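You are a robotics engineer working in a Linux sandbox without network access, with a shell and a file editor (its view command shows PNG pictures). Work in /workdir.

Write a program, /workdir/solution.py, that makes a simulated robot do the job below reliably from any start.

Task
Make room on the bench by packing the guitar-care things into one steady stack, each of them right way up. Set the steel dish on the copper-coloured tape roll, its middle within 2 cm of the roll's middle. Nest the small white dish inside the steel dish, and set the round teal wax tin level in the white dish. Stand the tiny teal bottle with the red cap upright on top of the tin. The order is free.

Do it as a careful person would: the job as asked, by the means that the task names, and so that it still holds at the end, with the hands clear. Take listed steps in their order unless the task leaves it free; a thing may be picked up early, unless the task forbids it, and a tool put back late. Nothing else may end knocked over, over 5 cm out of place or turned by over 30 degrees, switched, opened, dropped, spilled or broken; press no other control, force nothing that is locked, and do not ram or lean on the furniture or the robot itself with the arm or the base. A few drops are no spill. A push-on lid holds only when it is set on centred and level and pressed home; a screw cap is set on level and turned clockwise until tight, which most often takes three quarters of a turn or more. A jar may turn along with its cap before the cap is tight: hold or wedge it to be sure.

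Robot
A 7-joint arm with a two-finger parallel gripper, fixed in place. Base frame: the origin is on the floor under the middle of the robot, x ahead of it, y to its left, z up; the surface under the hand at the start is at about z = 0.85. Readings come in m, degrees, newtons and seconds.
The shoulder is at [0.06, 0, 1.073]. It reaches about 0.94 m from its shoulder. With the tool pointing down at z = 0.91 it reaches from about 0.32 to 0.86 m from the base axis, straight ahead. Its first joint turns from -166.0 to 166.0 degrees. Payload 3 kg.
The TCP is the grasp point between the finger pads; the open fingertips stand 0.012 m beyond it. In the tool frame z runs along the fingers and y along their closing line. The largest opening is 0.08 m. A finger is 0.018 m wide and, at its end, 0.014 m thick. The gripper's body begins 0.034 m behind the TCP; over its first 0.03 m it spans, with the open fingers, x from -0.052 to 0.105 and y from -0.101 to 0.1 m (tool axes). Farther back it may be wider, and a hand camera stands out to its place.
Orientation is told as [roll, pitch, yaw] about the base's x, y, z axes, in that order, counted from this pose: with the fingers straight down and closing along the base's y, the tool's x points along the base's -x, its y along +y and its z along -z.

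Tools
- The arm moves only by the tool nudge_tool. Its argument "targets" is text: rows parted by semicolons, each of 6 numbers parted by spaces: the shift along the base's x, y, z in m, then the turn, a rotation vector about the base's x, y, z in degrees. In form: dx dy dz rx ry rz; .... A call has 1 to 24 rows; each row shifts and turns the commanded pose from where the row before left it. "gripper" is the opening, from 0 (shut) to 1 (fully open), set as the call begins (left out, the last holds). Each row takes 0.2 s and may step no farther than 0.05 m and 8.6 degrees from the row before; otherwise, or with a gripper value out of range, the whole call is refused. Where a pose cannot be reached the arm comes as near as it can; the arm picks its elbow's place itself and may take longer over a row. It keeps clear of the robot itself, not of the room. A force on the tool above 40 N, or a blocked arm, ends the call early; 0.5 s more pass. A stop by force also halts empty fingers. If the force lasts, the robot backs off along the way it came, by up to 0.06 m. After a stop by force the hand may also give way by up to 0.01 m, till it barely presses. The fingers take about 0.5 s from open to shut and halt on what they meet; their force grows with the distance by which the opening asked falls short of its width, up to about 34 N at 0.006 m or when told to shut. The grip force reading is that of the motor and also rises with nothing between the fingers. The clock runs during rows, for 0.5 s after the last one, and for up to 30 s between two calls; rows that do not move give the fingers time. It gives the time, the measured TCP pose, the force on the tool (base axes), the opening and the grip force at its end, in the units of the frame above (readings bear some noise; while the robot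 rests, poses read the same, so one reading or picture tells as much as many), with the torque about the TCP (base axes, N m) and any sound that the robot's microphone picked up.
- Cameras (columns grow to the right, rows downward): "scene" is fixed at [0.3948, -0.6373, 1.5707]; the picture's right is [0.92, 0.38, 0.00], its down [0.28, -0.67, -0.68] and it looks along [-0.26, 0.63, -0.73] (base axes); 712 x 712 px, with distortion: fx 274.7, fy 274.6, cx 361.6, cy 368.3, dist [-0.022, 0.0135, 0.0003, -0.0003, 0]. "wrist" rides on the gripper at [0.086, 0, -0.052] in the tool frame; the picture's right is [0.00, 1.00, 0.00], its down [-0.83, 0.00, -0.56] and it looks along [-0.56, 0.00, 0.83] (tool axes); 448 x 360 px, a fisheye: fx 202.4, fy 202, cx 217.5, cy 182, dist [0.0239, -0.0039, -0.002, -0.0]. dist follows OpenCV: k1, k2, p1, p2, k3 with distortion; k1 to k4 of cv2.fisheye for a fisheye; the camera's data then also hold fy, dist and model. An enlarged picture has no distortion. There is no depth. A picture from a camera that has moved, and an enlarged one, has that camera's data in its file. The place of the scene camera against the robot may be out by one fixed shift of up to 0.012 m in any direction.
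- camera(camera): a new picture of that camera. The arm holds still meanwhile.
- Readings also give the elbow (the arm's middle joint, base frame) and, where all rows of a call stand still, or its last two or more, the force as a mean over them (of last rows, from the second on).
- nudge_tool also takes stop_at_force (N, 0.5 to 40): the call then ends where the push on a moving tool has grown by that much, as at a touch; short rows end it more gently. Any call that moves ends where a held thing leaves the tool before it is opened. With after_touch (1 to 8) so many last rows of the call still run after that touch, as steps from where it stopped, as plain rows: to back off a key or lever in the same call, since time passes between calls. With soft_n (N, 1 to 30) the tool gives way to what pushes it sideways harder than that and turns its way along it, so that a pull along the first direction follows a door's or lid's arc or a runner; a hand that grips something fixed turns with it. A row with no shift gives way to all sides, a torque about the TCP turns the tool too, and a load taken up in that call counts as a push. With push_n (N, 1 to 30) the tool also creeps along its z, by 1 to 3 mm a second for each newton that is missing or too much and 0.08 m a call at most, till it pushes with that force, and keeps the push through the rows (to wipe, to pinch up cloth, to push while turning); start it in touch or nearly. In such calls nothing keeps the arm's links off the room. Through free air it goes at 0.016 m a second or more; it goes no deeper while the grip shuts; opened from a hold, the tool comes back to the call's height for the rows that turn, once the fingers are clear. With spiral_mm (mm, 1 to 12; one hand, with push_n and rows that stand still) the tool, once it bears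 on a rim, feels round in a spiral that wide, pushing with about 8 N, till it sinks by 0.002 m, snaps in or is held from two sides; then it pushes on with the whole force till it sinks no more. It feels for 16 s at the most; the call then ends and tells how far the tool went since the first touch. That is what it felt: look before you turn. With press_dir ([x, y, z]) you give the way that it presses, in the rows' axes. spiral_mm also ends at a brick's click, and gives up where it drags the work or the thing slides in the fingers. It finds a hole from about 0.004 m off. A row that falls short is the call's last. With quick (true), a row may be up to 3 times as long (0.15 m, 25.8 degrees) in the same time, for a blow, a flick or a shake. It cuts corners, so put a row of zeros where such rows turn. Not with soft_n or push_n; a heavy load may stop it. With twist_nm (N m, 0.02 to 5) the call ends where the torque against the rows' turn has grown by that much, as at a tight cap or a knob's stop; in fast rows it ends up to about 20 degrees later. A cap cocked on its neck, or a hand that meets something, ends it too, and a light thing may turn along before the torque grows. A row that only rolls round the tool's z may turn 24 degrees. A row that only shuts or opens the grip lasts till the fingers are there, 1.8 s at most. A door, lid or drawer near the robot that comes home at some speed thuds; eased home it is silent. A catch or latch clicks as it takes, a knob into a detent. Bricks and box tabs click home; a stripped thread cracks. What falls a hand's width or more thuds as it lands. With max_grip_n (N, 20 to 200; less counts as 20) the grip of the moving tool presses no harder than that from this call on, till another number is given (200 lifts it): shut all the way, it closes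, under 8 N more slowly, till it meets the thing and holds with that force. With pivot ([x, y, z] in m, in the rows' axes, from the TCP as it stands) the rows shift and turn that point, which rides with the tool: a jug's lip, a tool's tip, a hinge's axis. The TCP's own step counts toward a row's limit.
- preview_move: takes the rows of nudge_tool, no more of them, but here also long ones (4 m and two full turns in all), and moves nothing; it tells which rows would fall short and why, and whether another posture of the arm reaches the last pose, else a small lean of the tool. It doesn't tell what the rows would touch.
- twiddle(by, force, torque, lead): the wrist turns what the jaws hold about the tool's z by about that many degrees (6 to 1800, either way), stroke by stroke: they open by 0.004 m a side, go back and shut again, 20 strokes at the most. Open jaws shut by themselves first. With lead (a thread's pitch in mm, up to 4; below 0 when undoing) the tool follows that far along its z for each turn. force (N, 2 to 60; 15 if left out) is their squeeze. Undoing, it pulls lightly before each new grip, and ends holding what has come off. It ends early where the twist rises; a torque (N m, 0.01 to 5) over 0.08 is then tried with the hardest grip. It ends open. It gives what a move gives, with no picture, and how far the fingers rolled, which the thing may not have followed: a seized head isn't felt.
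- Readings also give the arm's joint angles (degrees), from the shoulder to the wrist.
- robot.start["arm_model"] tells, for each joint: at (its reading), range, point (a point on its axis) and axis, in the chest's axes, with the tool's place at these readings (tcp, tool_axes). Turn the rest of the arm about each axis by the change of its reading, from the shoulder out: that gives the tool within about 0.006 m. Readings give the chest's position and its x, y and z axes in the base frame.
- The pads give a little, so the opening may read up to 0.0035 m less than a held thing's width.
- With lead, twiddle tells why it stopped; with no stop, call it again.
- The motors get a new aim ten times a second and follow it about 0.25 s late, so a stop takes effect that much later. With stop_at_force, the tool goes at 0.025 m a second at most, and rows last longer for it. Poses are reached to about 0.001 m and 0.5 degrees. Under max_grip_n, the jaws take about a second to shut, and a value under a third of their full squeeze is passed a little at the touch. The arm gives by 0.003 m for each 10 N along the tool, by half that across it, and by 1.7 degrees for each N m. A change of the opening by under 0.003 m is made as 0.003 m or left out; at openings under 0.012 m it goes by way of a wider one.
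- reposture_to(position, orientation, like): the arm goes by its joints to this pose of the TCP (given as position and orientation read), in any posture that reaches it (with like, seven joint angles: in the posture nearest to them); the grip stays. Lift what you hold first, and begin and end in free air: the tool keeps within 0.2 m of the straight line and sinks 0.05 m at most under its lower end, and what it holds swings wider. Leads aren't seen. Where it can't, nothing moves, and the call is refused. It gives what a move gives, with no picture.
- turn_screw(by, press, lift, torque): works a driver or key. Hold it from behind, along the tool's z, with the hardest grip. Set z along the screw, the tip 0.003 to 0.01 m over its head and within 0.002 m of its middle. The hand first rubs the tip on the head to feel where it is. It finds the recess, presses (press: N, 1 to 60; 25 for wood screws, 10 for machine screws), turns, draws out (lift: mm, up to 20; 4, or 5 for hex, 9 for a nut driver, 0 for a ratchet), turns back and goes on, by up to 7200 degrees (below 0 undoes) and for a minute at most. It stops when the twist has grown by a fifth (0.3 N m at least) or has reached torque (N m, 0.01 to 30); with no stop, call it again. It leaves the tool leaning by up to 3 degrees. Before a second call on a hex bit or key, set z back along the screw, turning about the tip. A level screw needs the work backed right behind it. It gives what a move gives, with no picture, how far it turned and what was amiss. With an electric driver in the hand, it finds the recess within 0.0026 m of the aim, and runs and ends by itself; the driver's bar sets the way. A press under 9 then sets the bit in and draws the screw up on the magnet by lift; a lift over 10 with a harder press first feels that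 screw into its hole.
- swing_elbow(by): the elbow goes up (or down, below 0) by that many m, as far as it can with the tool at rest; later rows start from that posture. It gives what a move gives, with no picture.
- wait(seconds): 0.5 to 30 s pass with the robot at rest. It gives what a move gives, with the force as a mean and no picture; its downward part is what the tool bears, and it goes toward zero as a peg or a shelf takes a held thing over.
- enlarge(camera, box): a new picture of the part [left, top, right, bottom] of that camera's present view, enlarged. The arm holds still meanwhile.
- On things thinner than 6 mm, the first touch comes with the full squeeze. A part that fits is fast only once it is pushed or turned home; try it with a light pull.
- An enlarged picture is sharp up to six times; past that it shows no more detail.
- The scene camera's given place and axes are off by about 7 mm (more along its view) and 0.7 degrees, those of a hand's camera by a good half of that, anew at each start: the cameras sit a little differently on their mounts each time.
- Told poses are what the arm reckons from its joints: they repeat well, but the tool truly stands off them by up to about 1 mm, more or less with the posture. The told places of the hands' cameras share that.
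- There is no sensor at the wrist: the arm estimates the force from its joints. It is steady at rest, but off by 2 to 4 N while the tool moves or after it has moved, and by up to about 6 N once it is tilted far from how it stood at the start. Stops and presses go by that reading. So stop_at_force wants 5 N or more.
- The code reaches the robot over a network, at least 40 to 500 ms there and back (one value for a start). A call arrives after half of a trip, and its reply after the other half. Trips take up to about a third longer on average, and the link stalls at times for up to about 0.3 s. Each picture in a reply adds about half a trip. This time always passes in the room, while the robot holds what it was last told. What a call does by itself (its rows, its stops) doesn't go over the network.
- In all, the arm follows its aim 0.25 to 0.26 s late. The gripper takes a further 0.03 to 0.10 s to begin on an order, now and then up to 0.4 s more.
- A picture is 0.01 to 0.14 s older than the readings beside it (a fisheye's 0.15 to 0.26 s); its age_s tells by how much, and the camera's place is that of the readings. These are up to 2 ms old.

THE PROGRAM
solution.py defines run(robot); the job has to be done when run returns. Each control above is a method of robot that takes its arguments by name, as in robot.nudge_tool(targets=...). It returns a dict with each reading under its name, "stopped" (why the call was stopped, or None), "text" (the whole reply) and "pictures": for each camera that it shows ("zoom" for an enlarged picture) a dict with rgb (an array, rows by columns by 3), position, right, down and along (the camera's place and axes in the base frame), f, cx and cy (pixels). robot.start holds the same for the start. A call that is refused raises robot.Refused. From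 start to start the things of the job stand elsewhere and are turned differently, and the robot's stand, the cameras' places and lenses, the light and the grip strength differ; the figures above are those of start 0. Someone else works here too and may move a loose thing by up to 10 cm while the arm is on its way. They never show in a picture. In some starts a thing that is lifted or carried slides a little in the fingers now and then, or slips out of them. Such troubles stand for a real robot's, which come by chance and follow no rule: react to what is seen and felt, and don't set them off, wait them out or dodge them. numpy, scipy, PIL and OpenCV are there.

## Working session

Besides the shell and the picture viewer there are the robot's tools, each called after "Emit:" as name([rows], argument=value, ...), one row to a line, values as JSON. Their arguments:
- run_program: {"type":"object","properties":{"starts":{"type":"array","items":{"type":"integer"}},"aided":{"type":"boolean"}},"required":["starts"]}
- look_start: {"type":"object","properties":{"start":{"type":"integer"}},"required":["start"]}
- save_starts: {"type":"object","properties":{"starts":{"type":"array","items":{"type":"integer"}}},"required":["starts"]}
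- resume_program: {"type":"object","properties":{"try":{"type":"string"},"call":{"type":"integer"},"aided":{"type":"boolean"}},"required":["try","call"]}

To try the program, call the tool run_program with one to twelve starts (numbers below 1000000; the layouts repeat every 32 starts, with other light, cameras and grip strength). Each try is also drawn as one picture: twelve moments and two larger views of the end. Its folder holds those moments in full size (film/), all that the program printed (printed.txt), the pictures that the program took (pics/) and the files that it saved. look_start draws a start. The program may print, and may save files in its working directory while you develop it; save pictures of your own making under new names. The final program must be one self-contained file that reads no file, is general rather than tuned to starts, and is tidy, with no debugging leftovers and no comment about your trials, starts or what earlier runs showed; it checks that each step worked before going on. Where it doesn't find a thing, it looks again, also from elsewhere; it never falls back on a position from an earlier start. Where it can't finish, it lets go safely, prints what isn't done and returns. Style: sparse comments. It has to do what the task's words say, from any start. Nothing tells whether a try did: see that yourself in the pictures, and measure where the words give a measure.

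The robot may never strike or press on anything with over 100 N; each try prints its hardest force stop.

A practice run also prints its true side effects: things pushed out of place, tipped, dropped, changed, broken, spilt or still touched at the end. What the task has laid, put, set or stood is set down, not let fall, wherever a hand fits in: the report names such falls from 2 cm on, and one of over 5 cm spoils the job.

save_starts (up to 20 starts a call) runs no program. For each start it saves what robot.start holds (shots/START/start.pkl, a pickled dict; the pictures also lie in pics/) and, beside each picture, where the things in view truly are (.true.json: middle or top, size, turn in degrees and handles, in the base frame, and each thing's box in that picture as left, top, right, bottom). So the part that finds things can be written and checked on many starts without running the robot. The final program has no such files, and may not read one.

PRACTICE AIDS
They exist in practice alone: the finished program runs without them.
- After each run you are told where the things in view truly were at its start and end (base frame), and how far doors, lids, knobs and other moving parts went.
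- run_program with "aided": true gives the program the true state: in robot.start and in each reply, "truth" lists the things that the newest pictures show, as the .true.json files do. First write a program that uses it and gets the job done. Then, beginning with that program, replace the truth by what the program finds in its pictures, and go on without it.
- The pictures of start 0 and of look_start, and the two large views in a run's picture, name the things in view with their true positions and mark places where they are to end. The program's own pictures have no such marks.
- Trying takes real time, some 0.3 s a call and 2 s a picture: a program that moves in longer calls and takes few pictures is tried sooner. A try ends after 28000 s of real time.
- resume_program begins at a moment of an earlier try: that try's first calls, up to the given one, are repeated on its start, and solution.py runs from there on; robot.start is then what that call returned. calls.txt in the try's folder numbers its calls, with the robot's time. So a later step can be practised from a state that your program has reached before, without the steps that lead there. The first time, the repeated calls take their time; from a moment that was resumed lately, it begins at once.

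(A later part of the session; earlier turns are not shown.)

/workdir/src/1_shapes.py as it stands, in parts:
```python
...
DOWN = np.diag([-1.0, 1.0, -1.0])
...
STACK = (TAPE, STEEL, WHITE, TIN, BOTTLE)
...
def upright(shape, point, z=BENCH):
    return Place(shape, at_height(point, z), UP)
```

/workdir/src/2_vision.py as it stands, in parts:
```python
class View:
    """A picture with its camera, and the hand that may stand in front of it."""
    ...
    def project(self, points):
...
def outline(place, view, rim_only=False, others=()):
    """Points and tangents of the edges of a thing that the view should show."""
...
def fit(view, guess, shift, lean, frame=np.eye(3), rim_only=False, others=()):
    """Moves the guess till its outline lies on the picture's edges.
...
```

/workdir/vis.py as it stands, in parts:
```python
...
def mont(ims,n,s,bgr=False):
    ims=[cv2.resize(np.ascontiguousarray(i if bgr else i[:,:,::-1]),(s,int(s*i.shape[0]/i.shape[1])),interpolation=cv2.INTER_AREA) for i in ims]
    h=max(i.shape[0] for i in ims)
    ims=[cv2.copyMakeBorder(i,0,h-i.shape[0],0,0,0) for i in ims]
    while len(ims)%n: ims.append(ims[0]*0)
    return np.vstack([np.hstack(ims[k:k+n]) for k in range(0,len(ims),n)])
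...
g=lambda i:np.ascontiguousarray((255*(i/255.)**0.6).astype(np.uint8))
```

```bash
cd /workdir; cat solution.py; cat base.py vis.py bench.py clear.py tcoarse.py
```

```text
import numpy as np, cv2, pickle
from scipy.spatial.transform import Rotation as Rot
VERB=True
DOWN = np.diag([-1.0, 1.0, -1.0])
def Rz(a): return Rot.from_euler('z', a, degrees=True).as_matrix()
def Ry(a): return Rot.from_euler('y', a, degrees=True).as_matrix()
def Rx(a): return Rot.from_euler('x', a, degrees=True).as_matrix()
def pose(r):
    return np.array(r['position']), Rot.from_euler('xyz', r['orientation'], degrees=True).as_matrix() @ DOWN
def rows_to(p0,R0,p1,R1,step=0.045,turn=8.0):
    rv=Rot.from_matrix(R1@R0.T).as_rotvec(degrees=True)
    n=max(1,int(np.ceil(max(np.linalg.norm(p1-p0)/step,np.linalg.norm(rv)/turn))))
    return [np.r_[(p1-p0)/n,rv/n]]*n
def txt(rows): return '; '.join(' '.join('%.5f'%v for v in r) for r in rows)
def project(pic,P):
    P=np.atleast_2d(P)-pic['position']
    c=P@np.array([pic['right'],pic['down'],pic['along']]).T
    f=np.array([pic['f'],pic.get('fy',pic['f'])]); c0=np.array([pic['cx'],pic['cy']])
    if pic.get('model')=='fisheye':
        r=np.hypot(c[:,0],c[:,1]); th=np.arctan2(r,c[:,2]); k=pic['dist']
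        td=th*(1+k[0]*th**2+k[1]*th**4+k[2]*th**6+k[3]*th**8)
        return c[:,:2]*(td/np.maximum(r,1e-9))[:,None]*f+c0
    x=c[:,:2]/c[:,2:]
    if pic.get('dist') is not None:
        k1,k2,p1,p2,k3=pic['dist']; r2=(x**2).sum(1)
        g=1+k1*r2+k2*r2**2+k3*r2**3
        x=np.c_[x[:,0]*g+2*p1*x[:,0]*x[:,1]+p2*(r2+2*x[:,0]**2), x[:,1]*g+p1*(r2+2*x[:,1]**2)+2*p2*x[:,0]*x[:,1]]
    return x*f+c0
class A:
    def __init__(s,robot):
        s.robot=robot; s.r=robot.start; s.log=[]; s.cmd=pose(s.r)
    def go(s,p,R,step=0.045,**k):
        p0,R0=s.cmd; p=np.array(p,float); rows=rows_to(p0,R0,p,R,step); s.cmd=(p,R)
        while rows:
            s.r=s.robot.nudge_tool(targets=txt(rows[:24]),**k); rows=rows[24:]
            if s.r['stopped']: print('stopped',s.r['stopped']); s.cmd=pose(s.r); break
        p1,R1=pose(s.r)
        if VERB: print('go',np.round(p,4),'err',np.round((p1-p)*1000,1),np.round(Rot.from_matrix(R1@R.T).as_rotvec(degrees=True),2),s.r['joint angles'],s.r['contact_force'],s.r['opening'],s.r['clock'])
        return s.r
    def pic(s,cam,tag):
        r=s.robot.camera(camera=cam); p=r['pictures'][cam]; s.log.append((tag,p,{k:v for k,v in s.r.items() if k!='pictures'},r.get('truth'))); return p
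    def zoom(s,cam,ref,P,half,tag):
        u=project(ref,P)[0]
        box=[int(u[0]-half),int(u[1]-half),int(u[0]+half),int(u[1]+half)]
        try: r=s.robot.enlarge(camera=cam,box=box)
        except s.robot.Refused as e: print('refused',tag,box,e); return
        p=r['pictures']['zoom']; s.log.append((tag,p,{k:v for k,v in s.r.items() if k!='pictures'},r.get('truth'))); return r
    def save(s): pickle.dump(s.log,open('log.pkl','wb'))
VERB=False
NM=['roll of copper tape','steel parts dish','small oil dish','wax tin','small oil bottle']
def run(robot):
    a=A(robot); T={}
    def upd(r):
        for t in r.get('truth',[]): T[t['name']]=t
    upd(robot.start); sc=robot.start['pictures']['scene']
    def show(tag,n,half=25):
        r=robot.camera(camera='wrist'); upd(r); w=r['pictures']['wrist']; st={k:v for k,v in a.r.items() if k!='pictures'}
        a.log.append(('wrist '+tag,w,st,r['truth']))
        c=np.array(T[n]['centre'])
        r=a.zoom('scene',sc,c,half,'scene '+tag)
        if r: upd(r)
        p,R=pose(a.r)
        a.zoom('wrist',w,p+0.6*(c-p),85,'zoom '+tag)
        print(tag,a.r['position'],a.r['orientation'],'open',a.r['opening'],a.r['grip_force'],a.r['contact_force'],'|',T[n]['centre'],T[n]['tilt'],T[n]['foot_top_z'],a.r['stopped'],[k for k in a.r if 'sound' in k or 'hear' in k])
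    def grip(w,**k):
        a.r=robot.nudge_tool(targets='0 0 0 0 0 0',gripper=w/0.08,**k); print(a.r['text'].replace('\n',' | ')[:330]) 
    def exact(p,R,**k):
        a.go(p,R,**k)
        p1,R1=pose(a.r); a.r=robot.nudge_tool(targets=txt([np.r_[p-p1,Rot.from_matrix(R@R1.T).as_rotvec(degrees=True)]]))
    def az(c): return np.degrees(np.arctan2(c[1],c[0]-0.06))
    up=lambda p,z:np.r_[p[:2],z]
    tape=np.array(T[NM[0]]['centre'])
    # steel
    c=np.array(T[NM[1]]['centre']); al=20
    def spose(c,z0,yaw):
        R=Rz(yaw)@Rx(-al)@DOWN; e=Rz(yaw)@[0,1,0]
        tip=up(c,z0+0.018)+0.0438*e
        return tip-0.012*R[:,2],R
    p,R=spose(c,0.85,az(c)); print(R[:,2],p-c)
    a.go(up(p,1.0),R,gripper=0.026/0.08); print(a.r['joint angles']); a.r=robot.swing_elbow(by=0.2); print(a.r['text']); 
    exact(p-0.03*R[:,2],R); a.go(p,R,stop_at_force=8); show('steel at',NM[1])
    grip(0); show('steel shut',NM[1])
    a.go(up(p,p[2]+0.06),R); show('steel up',NM[1])
    q,R2=spose(tape,0.863,az(tape)); exact(up(q,q[2]+0.05),R2); show('steel over',NM[1])
    a.go(up(q,q[2]-0.006),R2,stop_at_force=6); print(a.r['text']); show('steel down',NM[1])
    grip(0.02); p,R=pose(a.r); a.go(p-0.04*R[:,2],R); a.go(up(p,1.0),R); show('steel left',NM[1])
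    for n,below,w,wo in [(NM[2],NM[1],0.08,0.08),(NM[3],NM[2],0.07,0.056)]:
        c=np.array(T[n]['centre']); R=Rz(az(c))@DOWN; top=T[n]['foot_top_z'][1]; p=up(c,top-0.009+0.012)
        a.go(up(c,1.0),R,gripper=w/0.08); exact(up(p,p[2]+0.025),R); a.go(p,R,stop_at_force=8); show(n+' at',n)
        grip(0); show(n+' shut',n)
        a.go(up(p,0.96),R); show(n+' up',n)
        d=np.array(T[below]['centre']); R2=Rz(az(d))@DOWN; fl=T[below]['foot_top_z'][0]+(0.0136 if n==NM[2] else 0.003)
        exact(up(d,0.96),R2); exact(up(d,p[2]-0.85+fl+0.012),R2); show(n+' over',n)
        a.go(up(d,p[2]-0.85+fl-0.005),R2,stop_at_force=6); show(n+' down',n)
        grip(wo); p,R=pose(a.r); a.go(up(p,1.0),R); show(n+' left',n)
    n=NM[4]; c=np.array(T[n]['centre']); yaw=T[n]['yaw']+86; t=15
    R=Rz(yaw)@Ry(-t)@Rz(180)@DOWN; p=up(c,0.897)-0.006*R[:,2]
    a.go(up(pose(a.r)[0],1.1),Rz(az(tape)+90)@DOWN); a.go(np.array([0.33,0.35,1.1]),Rz(yaw+130)@DOWN); a.go(p-0.15*R[:,2],R,gripper=0.026/0.08); print(a.r['joint angles'])
    a.r=robot.swing_elbow(by=0.2); print(a.r['joint angles'])
    exact(p-0.03*R[:,2],R); show('bottle over',n); a.go(p,R,stop_at_force=6); show('bottle at',n)
    grip(0); show('bottle shut',n)
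    a.go(up(p,0.99),R,stop_at_force=8); show('bottle up',n)
    d=np.array(T[NM[3]]['centre']); top=T[NM[3]]['foot_top_z'][1]
    R2=Rz(az(d)-90)@Ry(-t)@Rz(180)@DOWN; q=up(d,top+0.042)-0.006*R2[:,2]
    a.go(np.array([0.36,0.36,1.0]),R); exact(up(q,1.0),R2); exact(up(q,q[2]+0.01),R2); show('bottle over tin',n)
    a.go(up(q,q[2]-0.005),R2,stop_at_force=5); show('bottle down',n)
    grip(0.03); p,R=pose(a.r); a.go(up(p,1.05),R); show('bottle left',n)
    a.save()
import numpy as np, cv2, pickle
from scipy.spatial.transform import Rotation as Rot
VERB=True
DOWN = np.diag([-1.0, 1.0, -1.0])
def Rz(a): return Rot.from_euler('z', a, degrees=True).as_matrix()
def Ry(a): return Rot.from_euler('y', a, degrees=True).as_matrix()
def Rx(a): return Rot.from_euler('x', a, degrees=True).as_matrix()
def pose(r):
    return np.array(r['position']), Rot.from_euler('xyz', r['orientation'], degrees=True).as_matrix() @ DOWN
def rows_to(p0,R0,p1,R1,step=0.045,turn=8.0):
    rv=Rot.from_matrix(R1@R0.T).as_rotvec(degrees=True)
    n=max(1,int(np.ceil(max(np.linalg.norm(p1-p0)/step,np.linalg.norm(rv)/turn))))
    return [np.r_[(p1-p0)/n,rv/n]]*n
def txt(rows): return '; '.join(' '.join('%.5f'%v for v in r) for r in rows)
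def project(pic,P):
    P=np.atleast_2d(P)-pic['position']
    c=P@np.array([pic['right'],pic['down'],pic['along']]).T
    f=np.array([pic['f'],pic.get('fy',pic['f'])]); c0=np.array([pic['cx'],pic['cy']])
    if pic.get('model')=='fisheye':
        r=np.hypot(c[:,0],c[:,1]); th=np.arctan2(r,c[:,2]); k=pic['dist']
        td=th*(1+k[0]*th**2+k[1]*th**4+k[2]*th**6+k[3]*th**8)
        return c[:,:2]*(td/np.maximum(r,1e-9))[:,None]*f+c0
    x=c[:,:2]/c[:,2:]
    if pic.get('dist') is not None:
        k1,k2,p1,p2,k3=pic['dist']; r2=(x**2).sum(1)
        g=1+k1*r2+k2*r2**2+k3*r2**3
        x=np.c_[x[:,0]*g+2*p1*x[:,0]*x[:,1]+p2*(r2+2*x[:,0]**2), x[:,1]*g+p1*(r2+2*x[:,1]**2)+2*p2*x[:,0]*x[:,1]]
    return x*f+c0
class A:
    def __init__(s,robot):
        s.robot=robot; s.r=robot.start; s.log=[]; s.cmd=pose(s.r)
    def go(s,p,R,step=0.045,**k):
        p0,R0=s.cmd; p=np.array(p,float); rows=rows_to(p0,R0,p,R,step); s.cmd=(p,R)
        while rows:
            s.r=s.robot.nudge_tool(targets=txt(rows[:24]),**k); rows=rows[24:]
            if s.r['stopped']: print('stopped',s.r['stopped']); s.cmd=pose(s.r); break
        p1,R1=pose(s.r)
        if VERB: print('go',np.round(p,4),'err',np.round((p1-p)*1000,1),np.round(Rot.from_matrix(R1@R.T).as_rotvec(degrees=True),2),s.r['joint angles'],s.r['contact_force'],s.r['opening'],s.r['clock'])
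        return s.r
    def pic(s,cam,tag):
        r=s.robot.camera(camera=cam); p=r['pictures'][cam]; s.log.append((tag,p,{k:v for k,v in s.r.items() if k!='pictures'},r.get('truth'))); return p
    def zoom(s,cam,ref,P,half,tag):
        u=project(ref,P)[0]
        box=[int(u[0]-half),int(u[1]-half),int(u[0]+half),int(u[1]+half)]
        try: r=s.robot.enlarge(camera=cam,box=box)
        except s.robot.Refused as e: print('refused',tag,box,e); return
        p=r['pictures']['zoom']; s.log.append((tag,p,{k:v for k,v in s.r.items() if k!='pictures'},r.get('truth'))); return r
    def save(s): pickle.dump(s.log,open('log.pkl','wb'))
import cv2,numpy as np,pickle
def mont(ims,n,s,bgr=False):
    ims=[cv2.resize(np.ascontiguousarray(i if bgr else i[:,:,::-1]),(s,int(s*i.shape[0]/i.shape[1])),interpolation=cv2.INTER_AREA) for i in ims]
    h=max(i.shape[0] for i in ims)
    ims=[cv2.copyMakeBorder(i,0,h-i.shape[0],0,0,0) for i in ims]
    while len(ims)%n: ims.append(ims[0]*0)
    return np.vstack([np.hstack(ims[k:k+n]) for k in range(0,len(ims),n)])
from base import *
def boxedges(lo,hi):
    import itertools
    C=np.array(list(itertools.product(*zip(lo,hi)))); return [(C[i],C[j]) for i in range(8) for j in range(i) if bin(i^j).count('1')==1]
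def seg(im,pic,A,B,col,s=1):
    P=np.linspace(A,B,12); d=(P-pic['position'])@pic['along']
    if (d<0.01).any(): return
    u=project(pic,P)*s+(s-1)/2; cv2.polylines(im,[np.clip(u*16,-1e6,1e6).astype(np.int32)],False,col,1,cv2.LINE_AA,4)
def circ(im,pic,c,n,r,col,s=1):
    n=np.array(n,float)/np.linalg.norm(n); a=np.cross(n,[0.1,0.9,0.3]); a/=np.linalg.norm(a); b=np.cross(n,a)
    t=np.linspace(0,2*np.pi,80)[:,None]; P=c+r*(np.cos(t)*a+np.sin(t)*b)
    if ((P-pic['position'])@pic['along']<0.01).any(): return
    u=project(pic,P)*s+(s-1)/2; cv2.polylines(im,[np.clip(u*16,-1e6,1e6).astype(np.int32)],False,col,1,cv2.LINE_AA,4)
g=lambda i:np.ascontiguousarray((255*(i/255.)**0.6).astype(np.uint8))
import pickle,json,numpy as np
def truth(i):
    T={}
    for c in ['scene','wrist']:
        for t in json.load(open(f'shots/{i}/pics/000_{c}.true.json'))['things']:
            T[t['name']]=t
    return T
if __name__=='__main__':
    A={}
    for i in range(32):
        T=truth(i)
        if 'small oil bottle' not in T: continue
        b=T['small oil bottle']; yaw=b['yaw']; c=np.array(b['centre'])
        a=np.radians(yaw); R=np.array([[np.cos(a),np.sin(a),0],[-np.sin(a),np.cos(a),0],[0,0,1]])
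        o=R@(np.array([0.06,0,0])-c)
        s=pickle.load(open(f'shots/{i}/start.pkl','rb'))
        cam=R@(s['pictures']['scene']['position']-c)
        print(i,yaw,'shoulder',np.round(o[:2],3),'d',round(np.hypot(*o[:2]),3),'cam',np.round(cam,2), [ (np.round((R@(np.array(T[n]['centre'])-c))[:2],2).tolist(), round(np.hypot(T[n]['centre'][0]-0.06,T[n]['centre'][1]),2).item()) for n in ['roll of copper tape','steel parts dish','small oil dish','wax tin']])
        for n,t in T.items():
            p=R@(np.array(t['centre'])-c); p[2]=t['centre'][2]
            A.setdefault(n,[]).append((p,t,yaw))
    for n,l in A.items():
        P=np.array([x[0] for x in l]); t=l[0][1]
        print(n,len(l),np.round(P.mean(0),3),np.round(P.std(0),3),t.get('size'),t.get('foot_top_z'),t.get('top_z'),t.get('yaw',0)-l[0][2],t.get('tilt'))
from base import *
def grid(lo,hi,s=0.003):
    ax=[np.linspace(a,b,max(2,int(abs(b-a)/s)+1)) for a,b in zip(lo,hi)]
    G=np.array(np.meshgrid(*ax)).reshape(3,-1).T
    m=np.zeros(len(G),bool)
    for k in range(3): m|=(G[:,k]==ax[k][0])|(G[:,k]==ax[k][-1])
    return G[m]
def hand(op):
    cam=grid((-0.012,)*3,(0.012,)*3)@Ry(-34).T+[0.086+0.56*0.013,0,-0.052-0.83*0.013]
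    return dict(body=np.vstack([grid((-0.018,-0.101,-0.05),(0.018,0.101,-0.034),0.005),grid((-0.027,-0.103,-0.11),(0.027,0.103,-0.05),0.005)]),box=grid((-0.052,-0.015,-0.085),(-0.03,0.015,-0.036)),cam=cam,
      fing=np.vstack([grid((-0.009,s*op/2,-0.034),(0.009,s*(op/2+0.014),0.012),0.002) for s in (1,-1)]))
def dbox(P,lo,hi):
    q=np.maximum(np.array(lo)-P,P-np.array(hi)); return np.linalg.norm(np.maximum(q,0),axis=1)+np.minimum(q.max(1),0)
def dcyl(P,c,ax,r,h):
    d=P-c; z=d@ax; rr=np.linalg.norm(d-z[:,None]*ax,axis=1); q=np.c_[rr-r,abs(z)-h]; return np.linalg.norm(np.maximum(q,0),axis=1)+np.minimum(q.max(1),0)
ta=np.array([np.cos(np.radians(106))*0.985,np.sin(np.radians(106))*0.985,0.174])
OB=dict(fan=lambda P:dcyl(P,np.array([-0.175,0.045,0.985]),np.array([0.636,-0.636,0.43])/0.997,0.096,0.034),neck=lambda P:dbox(P,(-0.15,-0.092,0.89),(0.25,-0.044,0.910)),
 tool=lambda P:dcyl(P,np.array([0.034,0.027,0.881]),ta,0.0165,0.057),ball=lambda P:np.linalg.norm(P-[-0.01,-0.021,0.894],axis=1)-0.007,rag=lambda P:dbox(P,(-0.12,-0.2,0.85),(-0.0,-0.105,0.908)),
 switch=lambda P:np.linalg.norm(P-[0.029,0.045,0.901],axis=1)-0.006)
if __name__=='__main__':
  H=hand(0.028)
  for flip in (180,0):
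    for t in (0,10,15,20,24):
      for az in (65,76,90,100,110,120):
        R=Rz(az)@Ry(-t)@Rz(flip)@DOWN
        tcp=np.array([0,0,0.894])-R[:,2]*0.006
        out=[]
        for o,f in OB.items():
            d={k:f(tcp+P@R.T).min() for k,P in H.items()}; k=min(d,key=d.get)
            if d[k]<0.015: out.append('%s/%s %.1f'%(o,k,d[k]*1000))
        print(flip,t,az,out)
import pickle,json,time,sys
exec(open('src/1_shapes.py').read()+open('src/2_vision.py').read())
from bench import truth
NM=['roll of copper tape','steel parts dish','small oil dish','wax tin','small oil bottle']
t0=time.time(); out={n:[] for n in NM}
for i in range(int(sys.argv[1]),int(sys.argv[2])):
    s=pickle.load(open(f'shots/{i}/start.pkl','rb')); T=truth(i)
    hand=(np.array(s['position']),Rotation.from_euler('xyz',s['orientation'],degrees=True).as_matrix()@DOWN,0.08)
    V=[View(s['pictures']['scene']),View(s['pictures']['wrist'],hand=hand)]
    for n,sh in zip(NM,STACK):
        if n not in T: continue
        C=[(sc,p,k) for k,v in enumerate(V) for sc,p in spot(v,sh,SHOULDER,0.92 if sh is BOTTLE else 0.85)]
        C.sort(key=lambda c:-c[0]); ok=[apart(p.foot,T[n]['centre'])<0.03 for _,p,_ in C]
        tr=max([c[0] for c,o in zip(C,ok) if o],default=0); fl=[c for c,o in zip(C,ok) if not o]
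        rank=ok.index(True) if any(ok) else -1
        out[n].append((i,rank,round(tr,2),round(fl[0][0],2) if fl else 0))
for n in NM:
    a=np.array(out[n]); print(n,'true',np.percentile(a[:,2],[0,10,50]),'false',np.percentile(a[:,3],[50,90,100]),[o for o in out[n] if o[1]!=0])
print(time.time()-t0)
```

```bash
cd /workdir; cat > tfit.py <<'E'
import pickle,sys,time
exec(open('src/1_shapes.py').read()+open('src/2_vision.py').read())
NM=['roll of copper tape','steel parts dish','small oil dish','wax tin','small oil bottle']
for run in ['004_start2','005_start3','006_start25']:
    L=pickle.load(open(f'runs/{run}/log.pkl','rb'))
    print(run,[ (i,l[0]) for i,l in enumerate(L)])
print(L[0][3][0]); print(L[0][2]); print({k:v for k,v in L[0][1].items() if k!='rgb'});print({k:v for k,v in L[2][1].items() if k!='rgb'})
s=pickle.load(open('shots/0/start.pkl','rb')); print(s['arm_model']); print(s.keys())
E
python3 tfit.py
```

```text
004_start2 [(0, 'scene roll of copper tape'), (1, 'scene steel parts dish'), (2, 'scene small oil dish'), (3, 'scene wax tin'), (4, 'scene small oil bottle'), (5, 'wrist wax tin'), (6, 'zoom wax tin'), (7, 'wrist wax tin'), (8, 'zoom wax tin'), (9, 'wrist small oil dish'), (10, 'zoom small oil dish'), (11, 'wrist small oil dish'), (12, 'zoom small oil dish'), (13, 'wrist steel parts dish'), (14, 'zoom steel parts dish'), (15, 'wrist steel parts dish'), (16, 'zoom steel parts dish'), (17, 'wrist roll of copper tape'), (18, 'zoom roll of copper tape'), (19, 'wrist roll of copper tape'), (20, 'zoom roll of copper tape'), (21, 'wrist bottle'), (22, 'zoom bottle'), (23, 'wrist bottle'), (24, 'zoom bottle'), (25, 'wrist bottle'), (26, 'zoom bottle'), (27, 'scene end')]
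005_start3 [(0, 'scene bottle'), (1, 'hand -90'), (2, 'hand -45'), (3, 'hand 0'), (4, 'hand 45'), (5, 'hand 90'), (6, 'hand 135'), (7, 'hand 180'), (8, 'wrist'), (9, 'zoom bottle'), (10, 'wrist'), (11, 'zoom area'), (12, 'zoom bottle'), (13, 'wrist'), (14, 'zoom area'), (15, 'zoom bottle'), (16, 'wrist'), (17, 'zoom area'), (18, 'zoom bottle'), (19, 'wrist'), (20, 'zoom area'), (21, 'zoom bottle'), (22, 'wrist'), (23, 'zoom area'), (24, 'zoom bottle'), (25, 'wrist'), (26, 'zoom area'), (27, 'zoom bottle'), (28, 'wrist'), (29, 'zoom area'), (30, 'zoom bottle')]
006_start25 [(0, 'wrist steel at'), (1, 'scene steel at'), (2, 'zoom steel at'), (3, 'wrist steel shut'), (4, 'scene steel shut'), (5, 'zoom steel shut'), (6, 'wrist steel up'), (7, 'scene steel up'), (8, 'zoom steel up'), (9, 'wrist steel over'), (10, 'scene steel over'), (11, 'zoom steel over'), (12, 'wrist steel down'), (13, 'scene steel down'), (14, 'zoom steel down'), (15, 'wrist steel left'), (16, 'scene steel left'), (17, 'zoom steel left'), (18, 'wrist small oil dish at'), (19, 'scene small oil dish at'), (20, 'zoom small oil dish at'), (21, 'wrist small oil dish shut'), (22, 'scene small oil dish shut'), (23, 'zoom small oil dish shut'), (24, 'wrist small oil dish up'), (25, 'scene small oil dish up'), (26, 'zoom small oil dish up'), (27, 'wrist small oil dish over'), (28, 'scene small oil dish over'), (29, 'zoom small oil dish over'), (30, 'wrist small oil dish down'), (31, 'scene small oil dish down'), (32, 'zoom small oil dish down'), (33, 'wrist small oil dish left'), (34, 'scene small oil dish left'), (35, 'zoom small oil dish left'), (36, 'wrist wax tin at'), (37, 'scene wax tin at'), (38, 'zoom wax tin at'), (39, 'wrist wax tin shut'), (40, 'scene wax tin shut'), (41, 'zoom wax tin shut'), (42, 'wrist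 wax tin up'), (43, 'scene wax tin up'), (44, 'zoom wax tin up'), (45, 'wrist wax tin over'), (46, 'scene wax tin over'), (47, 'zoom wax tin over'), (48, 'wrist wax tin down'), (49, 'scene wax tin down'), (50, 'zoom wax tin down'), (51, 'wrist wax tin left'), (52, 'scene wax tin left'), (53, 'zoom wax tin left'), (54, 'wrist bottle over'), (55, 'scene bottle over'), (56, 'zoom bottle over'), (57, 'wrist bottle at'), (58, 'scene bottle at'), (59, 'zoom bottle at'), (60, 'wrist bottle shut'), (61, 'scene bottle shut'), (62, 'zoom bottle shut'), (63, 'wrist bottle up'), (64, 'scene bottle up'), (65, 'zoom bottle up'), (66, 'wrist bottle over tin'), (67, 'scene bottle over tin'), (68, 'zoom bottle over tin'), (69, 'wrist bottle down'), (70, 'scene bottle down'), (71, 'zoom bottle down'), (72, 'wrist bottle left'), (73, 'scene bottle left'), (74, 'zoom bottle left')]
{'name': 'steel parts dish', 'centre': [0.323, 0.193, 0.865], 'size': [0.1, 0.098, 0.03], 'yaw': 24.0, 'tilt': 0, 'foot_top_z': [0.85, 0.88]}
{'stopped': None, 'text': "clock: 6.6\nposition: [0.2948, 0.2317, 0.8793]\norientation: [-20.0, -0.1, 36.1]\ncontact_force: [-0.6, 0.1, 0.8]\nwrist_torque: [-0.02, -0.02, 0.04]\nopening: 0.0263\ngrip_force: 0.0\njoint angles: [61.1, -11.1, -11.9, 163.6, -37.0, 38.0, 44.9]\nelbow: [0.0839, 0.008, 1.3992]\njoints allow a turn about the tool's z of: [80.0, -260.0]\nchest position: [-0.0, -0.0001, 1.0728]\nchest axes: [[1.0, 0.0, 0.0], [0.0, 1.0, 0.0], [0.0, 0.0, 1.0]]", 'clock': 6.6, 'position': [0.2948, 0.2317, 0.8793], 'orientation': [-20.0, -0.1, 36.1], 'contact_force': [-0.6, 0.1, 0.8], 'wrist_torque': [-0.02, -0.02, 0.04], 'opening': 0.0263, 'grip_force': 0.0, 'joint angles': [61.1, -11.1, -11.9, 163.6, -37.0, 38.0, 44.9], 'elbow': [0.0839, 0.008, 1.3992], "joints allow a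 turn about the tool's z of": [80.0, -260.0], 'chest position': [-0.0, -0.0001, 1.0728], 'chest axes': [[1.0, 0.0, 0.0], [0.0, 1.0, 0.0], [0.0, 0.0, 1.0]], 'truth': [{'name': 'steel parts dish', 'centre': [0.323, 0.193, 0.865], 'size': [0.1, 0.098, 0.03], 'yaw': 24.0, 'tilt': 0, 'foot_top_z': [0.85, 0.88]}, {'name': 'roll of copper tape', 'centre': [0.486, 0.128, 0.862], 'size': [0.09, 0.09, 0.025], 'yaw': -97.0, 'tilt': 0, 'foot_top_z': [0.85, 0.875]}, {'name': 'small oil dish', 'centre': [0.084, 0.336, 0.864], 'size': [0.068, 0.066, 0.029], 'yaw': -129.0, 'tilt': 0, 'foot_top_z': [0.85, 0.879]}, {'name': 'wax tin', 'centre': [0.247, 0.361, 0.865], 'size': [0.048, 0.048, 0.03], 'yaw': 78.0, 'tilt': 0, 'foot_top_z': [0.85, 0.88]}, {'name': 'small oil bottle', 'centre': [0.479, 0.609, 0.878], 'size': [0.023, 0.023, 0.046], 'yaw': -45.0, 'tilt': 0, 'foot_top_z': [0.855, 0.901]}, {'name': 'truss rod wrench', 'centre': [0.454, 0.446, 0.858], 'size': [0.103, 0.032, 0.008], 'yaw': -45.0, 'tilt': 0, 'foot_top_z': [0.854, 0.862]}, {'name': 'stained rag', 'centre': [0.34, 0.547, 0.88], 'corners': [[0.334, 0.625, 0.853], [0.264, 0.6, 0.854], [0.361, 0.455, 0.855], [0.419, 0.5, 0.857]], 'top_z': 0.908, 'own_corners': [[0.264, 0.6, 0.854], [0.361, 0.455, 0.855], [0.419, 0.5, 0.857], [0.334, 0.625, 0.853]], 'lies_open': 0.71}, {'name': 'grey ruled work mat', 'centre': [0.59, 0.378, 0.854], 'size': [0.64, 0.24, 0.002], 'yaw': -45.0, 'tilt': 0, 'foot_top_z': [0.853, 0.855]}, {'name': 'felt polishing wheel', 'centre': [0.482, 0.532, 0.867], 'moves': 'turns', 'axis': [0.47, 0.86, 0.17], 'pivot': [0.496, 0.556, 0.872], 'now': -0.0, 'shut_open': [0.0, 360.0]}, {'name': 'neck rest', 'centre': [0.423, 0.567, 0.877], 'size': [0.089, 0.109, 0.049], 'yaw': -45.0, 'tilt': 0, 'foot_top_z': [0.853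, 0.901]}, {'name': 'shim packet', 'centre': [0.609, 0.445, 0.858], 'size': [0.05, 0.024, 0.006], 'yaw': -25.0, 'tilt': 0, 'foot_top_z': [0.855, 0.861]}, {'name': 'white wire offcut', 'centre': [0.575, 0.514, 0.865], 'corners': [[0.579, 0.533, 0.865], [0.568, 0.534, 0.865], [0.566, 0.499, 0.865], [0.584, 0.483, 0.865]], 'top_z': 0.865}, {'name': 'black key case', 'centre': [0.585, 0.508, 0.859], 'size': [0.058, 0.06, 0.009], 'yaw': -37.0, 'tilt': 0, 'foot_top_z': [0.855, 0.864]}, {'name': 'electric guitar', 'centre': [0.538, 0.454, 0.885], 'size': [0.974, 0.329, 0.06], 'yaw': -45.0, 'tilt': 0, 'foot_top_z': [0.855, 0.915]}, {'name': 'long blue microfibre cloth', 'centre': [0.554, 0.563, 0.869], 'corners': [[0.586, 0.581, 0.866], [0.554, 0.592, 0.867], [0.526, 0.545, 0.868], [0.556, 0.533, 0.859]], 'top_z': 0.887}, {'name': 'black bench mat', 'centre': [0.388, 0.648, 0.851], 'size': [0.972, 0.351, 0.003], 'yaw': -45.0, 'tilt': 0, 'foot_top_z': [0.85, 0.853]}]}
{'position': array([0.2153, 0.1951, 0.9286]), 'right': array([-0.5551,  0.7582, -0.342 ]), 'down': array([0.5516, 0.6433, 0.5309]), 'along': array([ 0.6225,  0.1062, -0.7753]), 'f': 202.4, 'cx': 217.5, 'cy': 182.0, 'fy': 202.0, 'dist': array([ 0.0239, -0.0039, -0.002 , -0.    ]), 'model': 'fisheye', 'age_s': 0.166}
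{'position': array([0.2154, 0.1951, 0.9286]), 'right': array([-0.5551,  0.7582, -0.3419]), 'down': array([0.5516, 0.6433, 0.531 ]), 'along': array([ 0.6225,  0.1063, -0.7753]), 'f': 388.1, 'cx': 350.4, 'cy': 64.2, 'age_s': 0.179}
{'at': [65.76, -5.03, 0.85, 112.86, 0.07, 72.21, 66.58], 'range': [[-164.0, 164.0], [-99.0, 99.0], [-164.0, 164.0], [6.0, 174.0], [-164.0, 164.0], [-33.0, 179.0], [-209.0, 119.0]], 'point': [[0.06, 0.0, 0.0], [0.06, 0.0, 0.0], [0.0486, -0.0252, 0.3148], [0.0813, 0.0502, 0.322], [0.2365, 0.4088, 0.283], [0.2365, 0.4088, 0.283], [0.2715, 0.4895, 0.1759]], 'axis': [[0.0, 0.0, 1.0], [-0.9118, 0.4106, 0.0], [-0.036, -0.0799, 0.9962], [-0.9178, 0.3972, -0.0013], [0.3784, 0.8735, -0.3062], [-0.9176, 0.3975, -0.0001], [-0.0002, -0.0007, -1.0]], 'slides': [False, False, False, False, False, False, False], 'tcp': [0.2715, 0.4894, 0.0759], 'tool_axes': [[-1.0, 0.0001, 0.0002], [0.0001, 1.0, -0.0007], [-0.0002, -0.0007, -1.0]]}
dict_keys(['stopped', 'text', 'clock', 'position', 'orientation', 'contact_force', 'wrist_torque', 'opening', 'grip_force', 'joint angles', 'elbow', 'chest position', 'chest axes', 'pictures', 'arm_model'])
```

```bash
cd /workdir; cat > tfit.py <<'E'
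import pickle,sys,time
exec(open('src/1_shapes.py').read()+open('src/2_vision.py').read())
from vis import mont,g
NM=['roll of copper tape','steel parts dish','small oil dish','wax tin','small oil bottle']
def hand(r): return (np.array(r['position']),Rotation.from_euler('xyz',r['orientation'],degrees=True).as_matrix()@DOWN,r['opening'])
def draw(view,places,s=2,rim_only=False,others=()):
    im=cv2.resize(g(view.rgb),None,fx=s,fy=s,interpolation=cv2.INTER_CUBIC)
    for p,col in places:
        P,_=outline(p,view,rim_only,others)
        for u in view.project(P)*s+(s-1)/2: cv2.circle(im,(int(u[0]*16),int(u[1]*16)),20,col,-1,cv2.LINE_AA,4)
    return im
if __name__=='__main__':
  ims=[]; rng=np.random.default_rng(1)
  for run in ['004_start2','005_start3']:
    L=pickle.load(open(f'runs/{run}/log.pkl','rb')); T={}
    for l in L:
        for t in l[3] or []: T[t['name']]=t
    for i,(tag,pic,r,tr) in enumerate(L):
        if not tag.startswith('zoom') or 'area' in tag: continue
        k=[j for j,n in enumerate(NM) if tag[5:] in n][0]; t=T[NM[k]]
        v=View(pic,hand=hand(r)); true=upright(STACK[k],t['centre'],t['foot_top_z'][0])
        res=[];t0=time.time()
        for _ in range(4):
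            gs=upright(STACK[k],true.foot+rng.normal(0,0.004,3),true.foot[2])
            p=fit(v,gs,(0.008,0.008,0),0); res.append((np.round((p.foot-true.foot)[:2]*1000,1).tolist(),round(p.support,2)))
        q=fit(v,p,0.004,8)
        print(run,i,tag,round(np.linalg.norm(v.centre-true.top),3),res,'| free',np.round((q.top-true.top)*1000,1),round(q.tilt,1),round(q.support,2),round((time.time()-t0)/5,2))
        ims.append(draw(v,[(p,(255,0,255))]))
  cv2.imwrite('v/fit1.png',mont(ims[:12],4,480)); cv2.imwrite('v/fit2.png',mont(ims[8:],4,480))
E
python3 tfit.py
```

```text
004_start2 6 zoom wax tin 0.174 [([-1.0, 0.6], 0.94), ([-1.0, 0.6], 0.94), ([-1.0, 0.6], 0.94), ([-1.0, 0.6], 0.94)] | free [-1.   0.5  1. ] 0.6 0.94 0.15
004_start2 8 zoom wax tin 0.195 [([0.2, -0.3], 0.48), ([0.2, -0.3], 0.47), ([0.2, -0.3], 0.47), ([0.2, -0.3], 0.47)] | free [-1.1 -0.6  1.2] 0.7 0.66 0.18
004_start2 10 zoom small oil dish 0.175 [([-0.9, -0.1], 0.68), ([-0.9, -0.1], 0.68), ([-0.9, -0.1], 0.69), ([-0.9, -0.1], 0.68)] | free [-1.   0.1  1.3] 0.9 0.78 0.14
004_start2 12 zoom small oil dish 0.196 [([-0.4, -0.6], 0.81), ([-0.4, -0.6], 0.81), ([-0.4, -0.6], 0.81), ([-0.4, -0.6], 0.81)] | free [-1.2 -1.   0.8] 0.1 0.82 0.18
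004_start2 14 zoom steel parts dish 0.173 [([-0.7, 0.5], 0.87), ([-0.7, 0.5], 0.87), ([-0.7, 0.4], 0.86), ([-0.7, 0.5], 0.87)] | free [-0.4  0.4  0.8] 1.0 0.94 0.22
004_start2 16 zoom steel parts dish 0.195 [([-0.3, -0.3], 0.84), ([-0.3, -0.3], 0.84), ([-0.2, -0.3], 0.84), ([-0.2, -0.3], 0.84)] | free [ 0.1 -0.3 -0.2] 0.1 0.83 0.19
004_start2 18 zoom roll of copper tape 0.179 [([-0.6, 0.6], 0.8), ([-0.6, 0.6], 0.8), ([-0.6, 0.6], 0.8), ([-0.6, 0.6], 0.8)] | free [-0.6  0.5  1.1] 1.2 0.97 0.13
004_start2 20 zoom roll of copper tape 0.198 [([-0.5, -0.3], 0.95), ([-0.5, -0.3], 0.95), ([-0.5, -0.4], 0.95), ([-0.5, -0.4], 0.94)] | free [-0.6 -0.4  0.1] 0.3 0.95 0.19
004_start2 22 zoom bottle 0.287 [([-0.6, -0.1], 0.57), ([-0.6, -0.1], 0.57), ([-0.6, -0.1], 0.57), ([-0.6, -0.1], 0.57)] | free [ 1.8  2.1 -3.3] 2.7 0.66 0.25
004_start2 24 zoom bottle 0.204 [([0.8, 0.4], 0.45), ([0.8, 0.4], 0.43), ([0.8, 0.5], 0.45), ([0.8, 0.4], 0.44)] | free [ 2.9  2.5 -3.8] 1.2 0.53 0.25
004_start2 26 zoom bottle 0.153 [([0.9, 0.4], 0.46), ([12.3, 12.5], 0.32), ([0.9, 0.4], 0.46), ([0.9, 0.4], 0.45)] | free [ 2.8  2.3 -3. ] 1.2 0.56 0.3
005_start3 9 zoom bottle 0.268 [([-1.1, 2.8], 0.76), ([-1.1, 2.8], 0.76), ([-1.1, 2.8], 0.76), ([-1.1, 2.8], 0.76)] | free [-0.7  3.1 -4.8] 0.2 0.74 0.32
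005_start3 12 zoom bottle 0.283 [([-0.1, 4.1], 0.6), ([-0.1, 4.1], 0.59), ([-0.1, 4.1], 0.59), ([-0.1, 4.1], 0.58)] | free [0.3 3.  1.8] 1.6 0.72 0.26
005_start3 15 zoom bottle 0.313 [([1.6, 4.5], 0.5), ([1.6, 4.5], 0.49), ([1.6, 4.5], 0.5), ([1.6, 4.5], 0.49)] | free [2.3 1.6 2.5] 1.7 0.65 0.26
005_start3 18 zoom bottle 0.281 [([1.8, 2.0], 0.59), ([1.8, 2.0], 0.6), ([1.8, 2.0], 0.58), ([1.8, 2.0], 0.59)] | free [2.  0.2 1.2] 1.5 0.67 0.24
005_start3 21 zoom bottle 0.262 [([1.3, -0.2], 0.6), ([1.3, -0.2], 0.6), ([1.3, -0.2], 0.61), ([1.3, -0.2], 0.61)] | free [ 1.1 -1.2  0.4] 1.3 0.68 0.24
005_start3 24 zoom bottle 0.286 [([8.1, 9.5], 0.32), ([7.8, 9.6], 0.32), ([1.9, -0.6], 0.39), ([10.1, 8.6], 0.3)] | free [ 2.3  0.4 -2.1] 16.7 0.36 0.23
005_start3 27 zoom bottle 0.353 [([0.1, -2.1], 0.44), ([0.1, -2.1], 0.44), ([0.1, -2.1], 0.44), ([0.1, -2.1], 0.44)] | free [-2.  -2.6  0.8] 0.9 0.45 0.24
005_start3 30 zoom bottle 0.406 [([16.6, 12.9], 0.36), ([16.7, 12.8], 0.35), ([16.7, 12.9], 0.34), ([16.6, 12.7], 0.34)] | free [14.1 14.6 -2.1] 12.2 0.48 0.2
```

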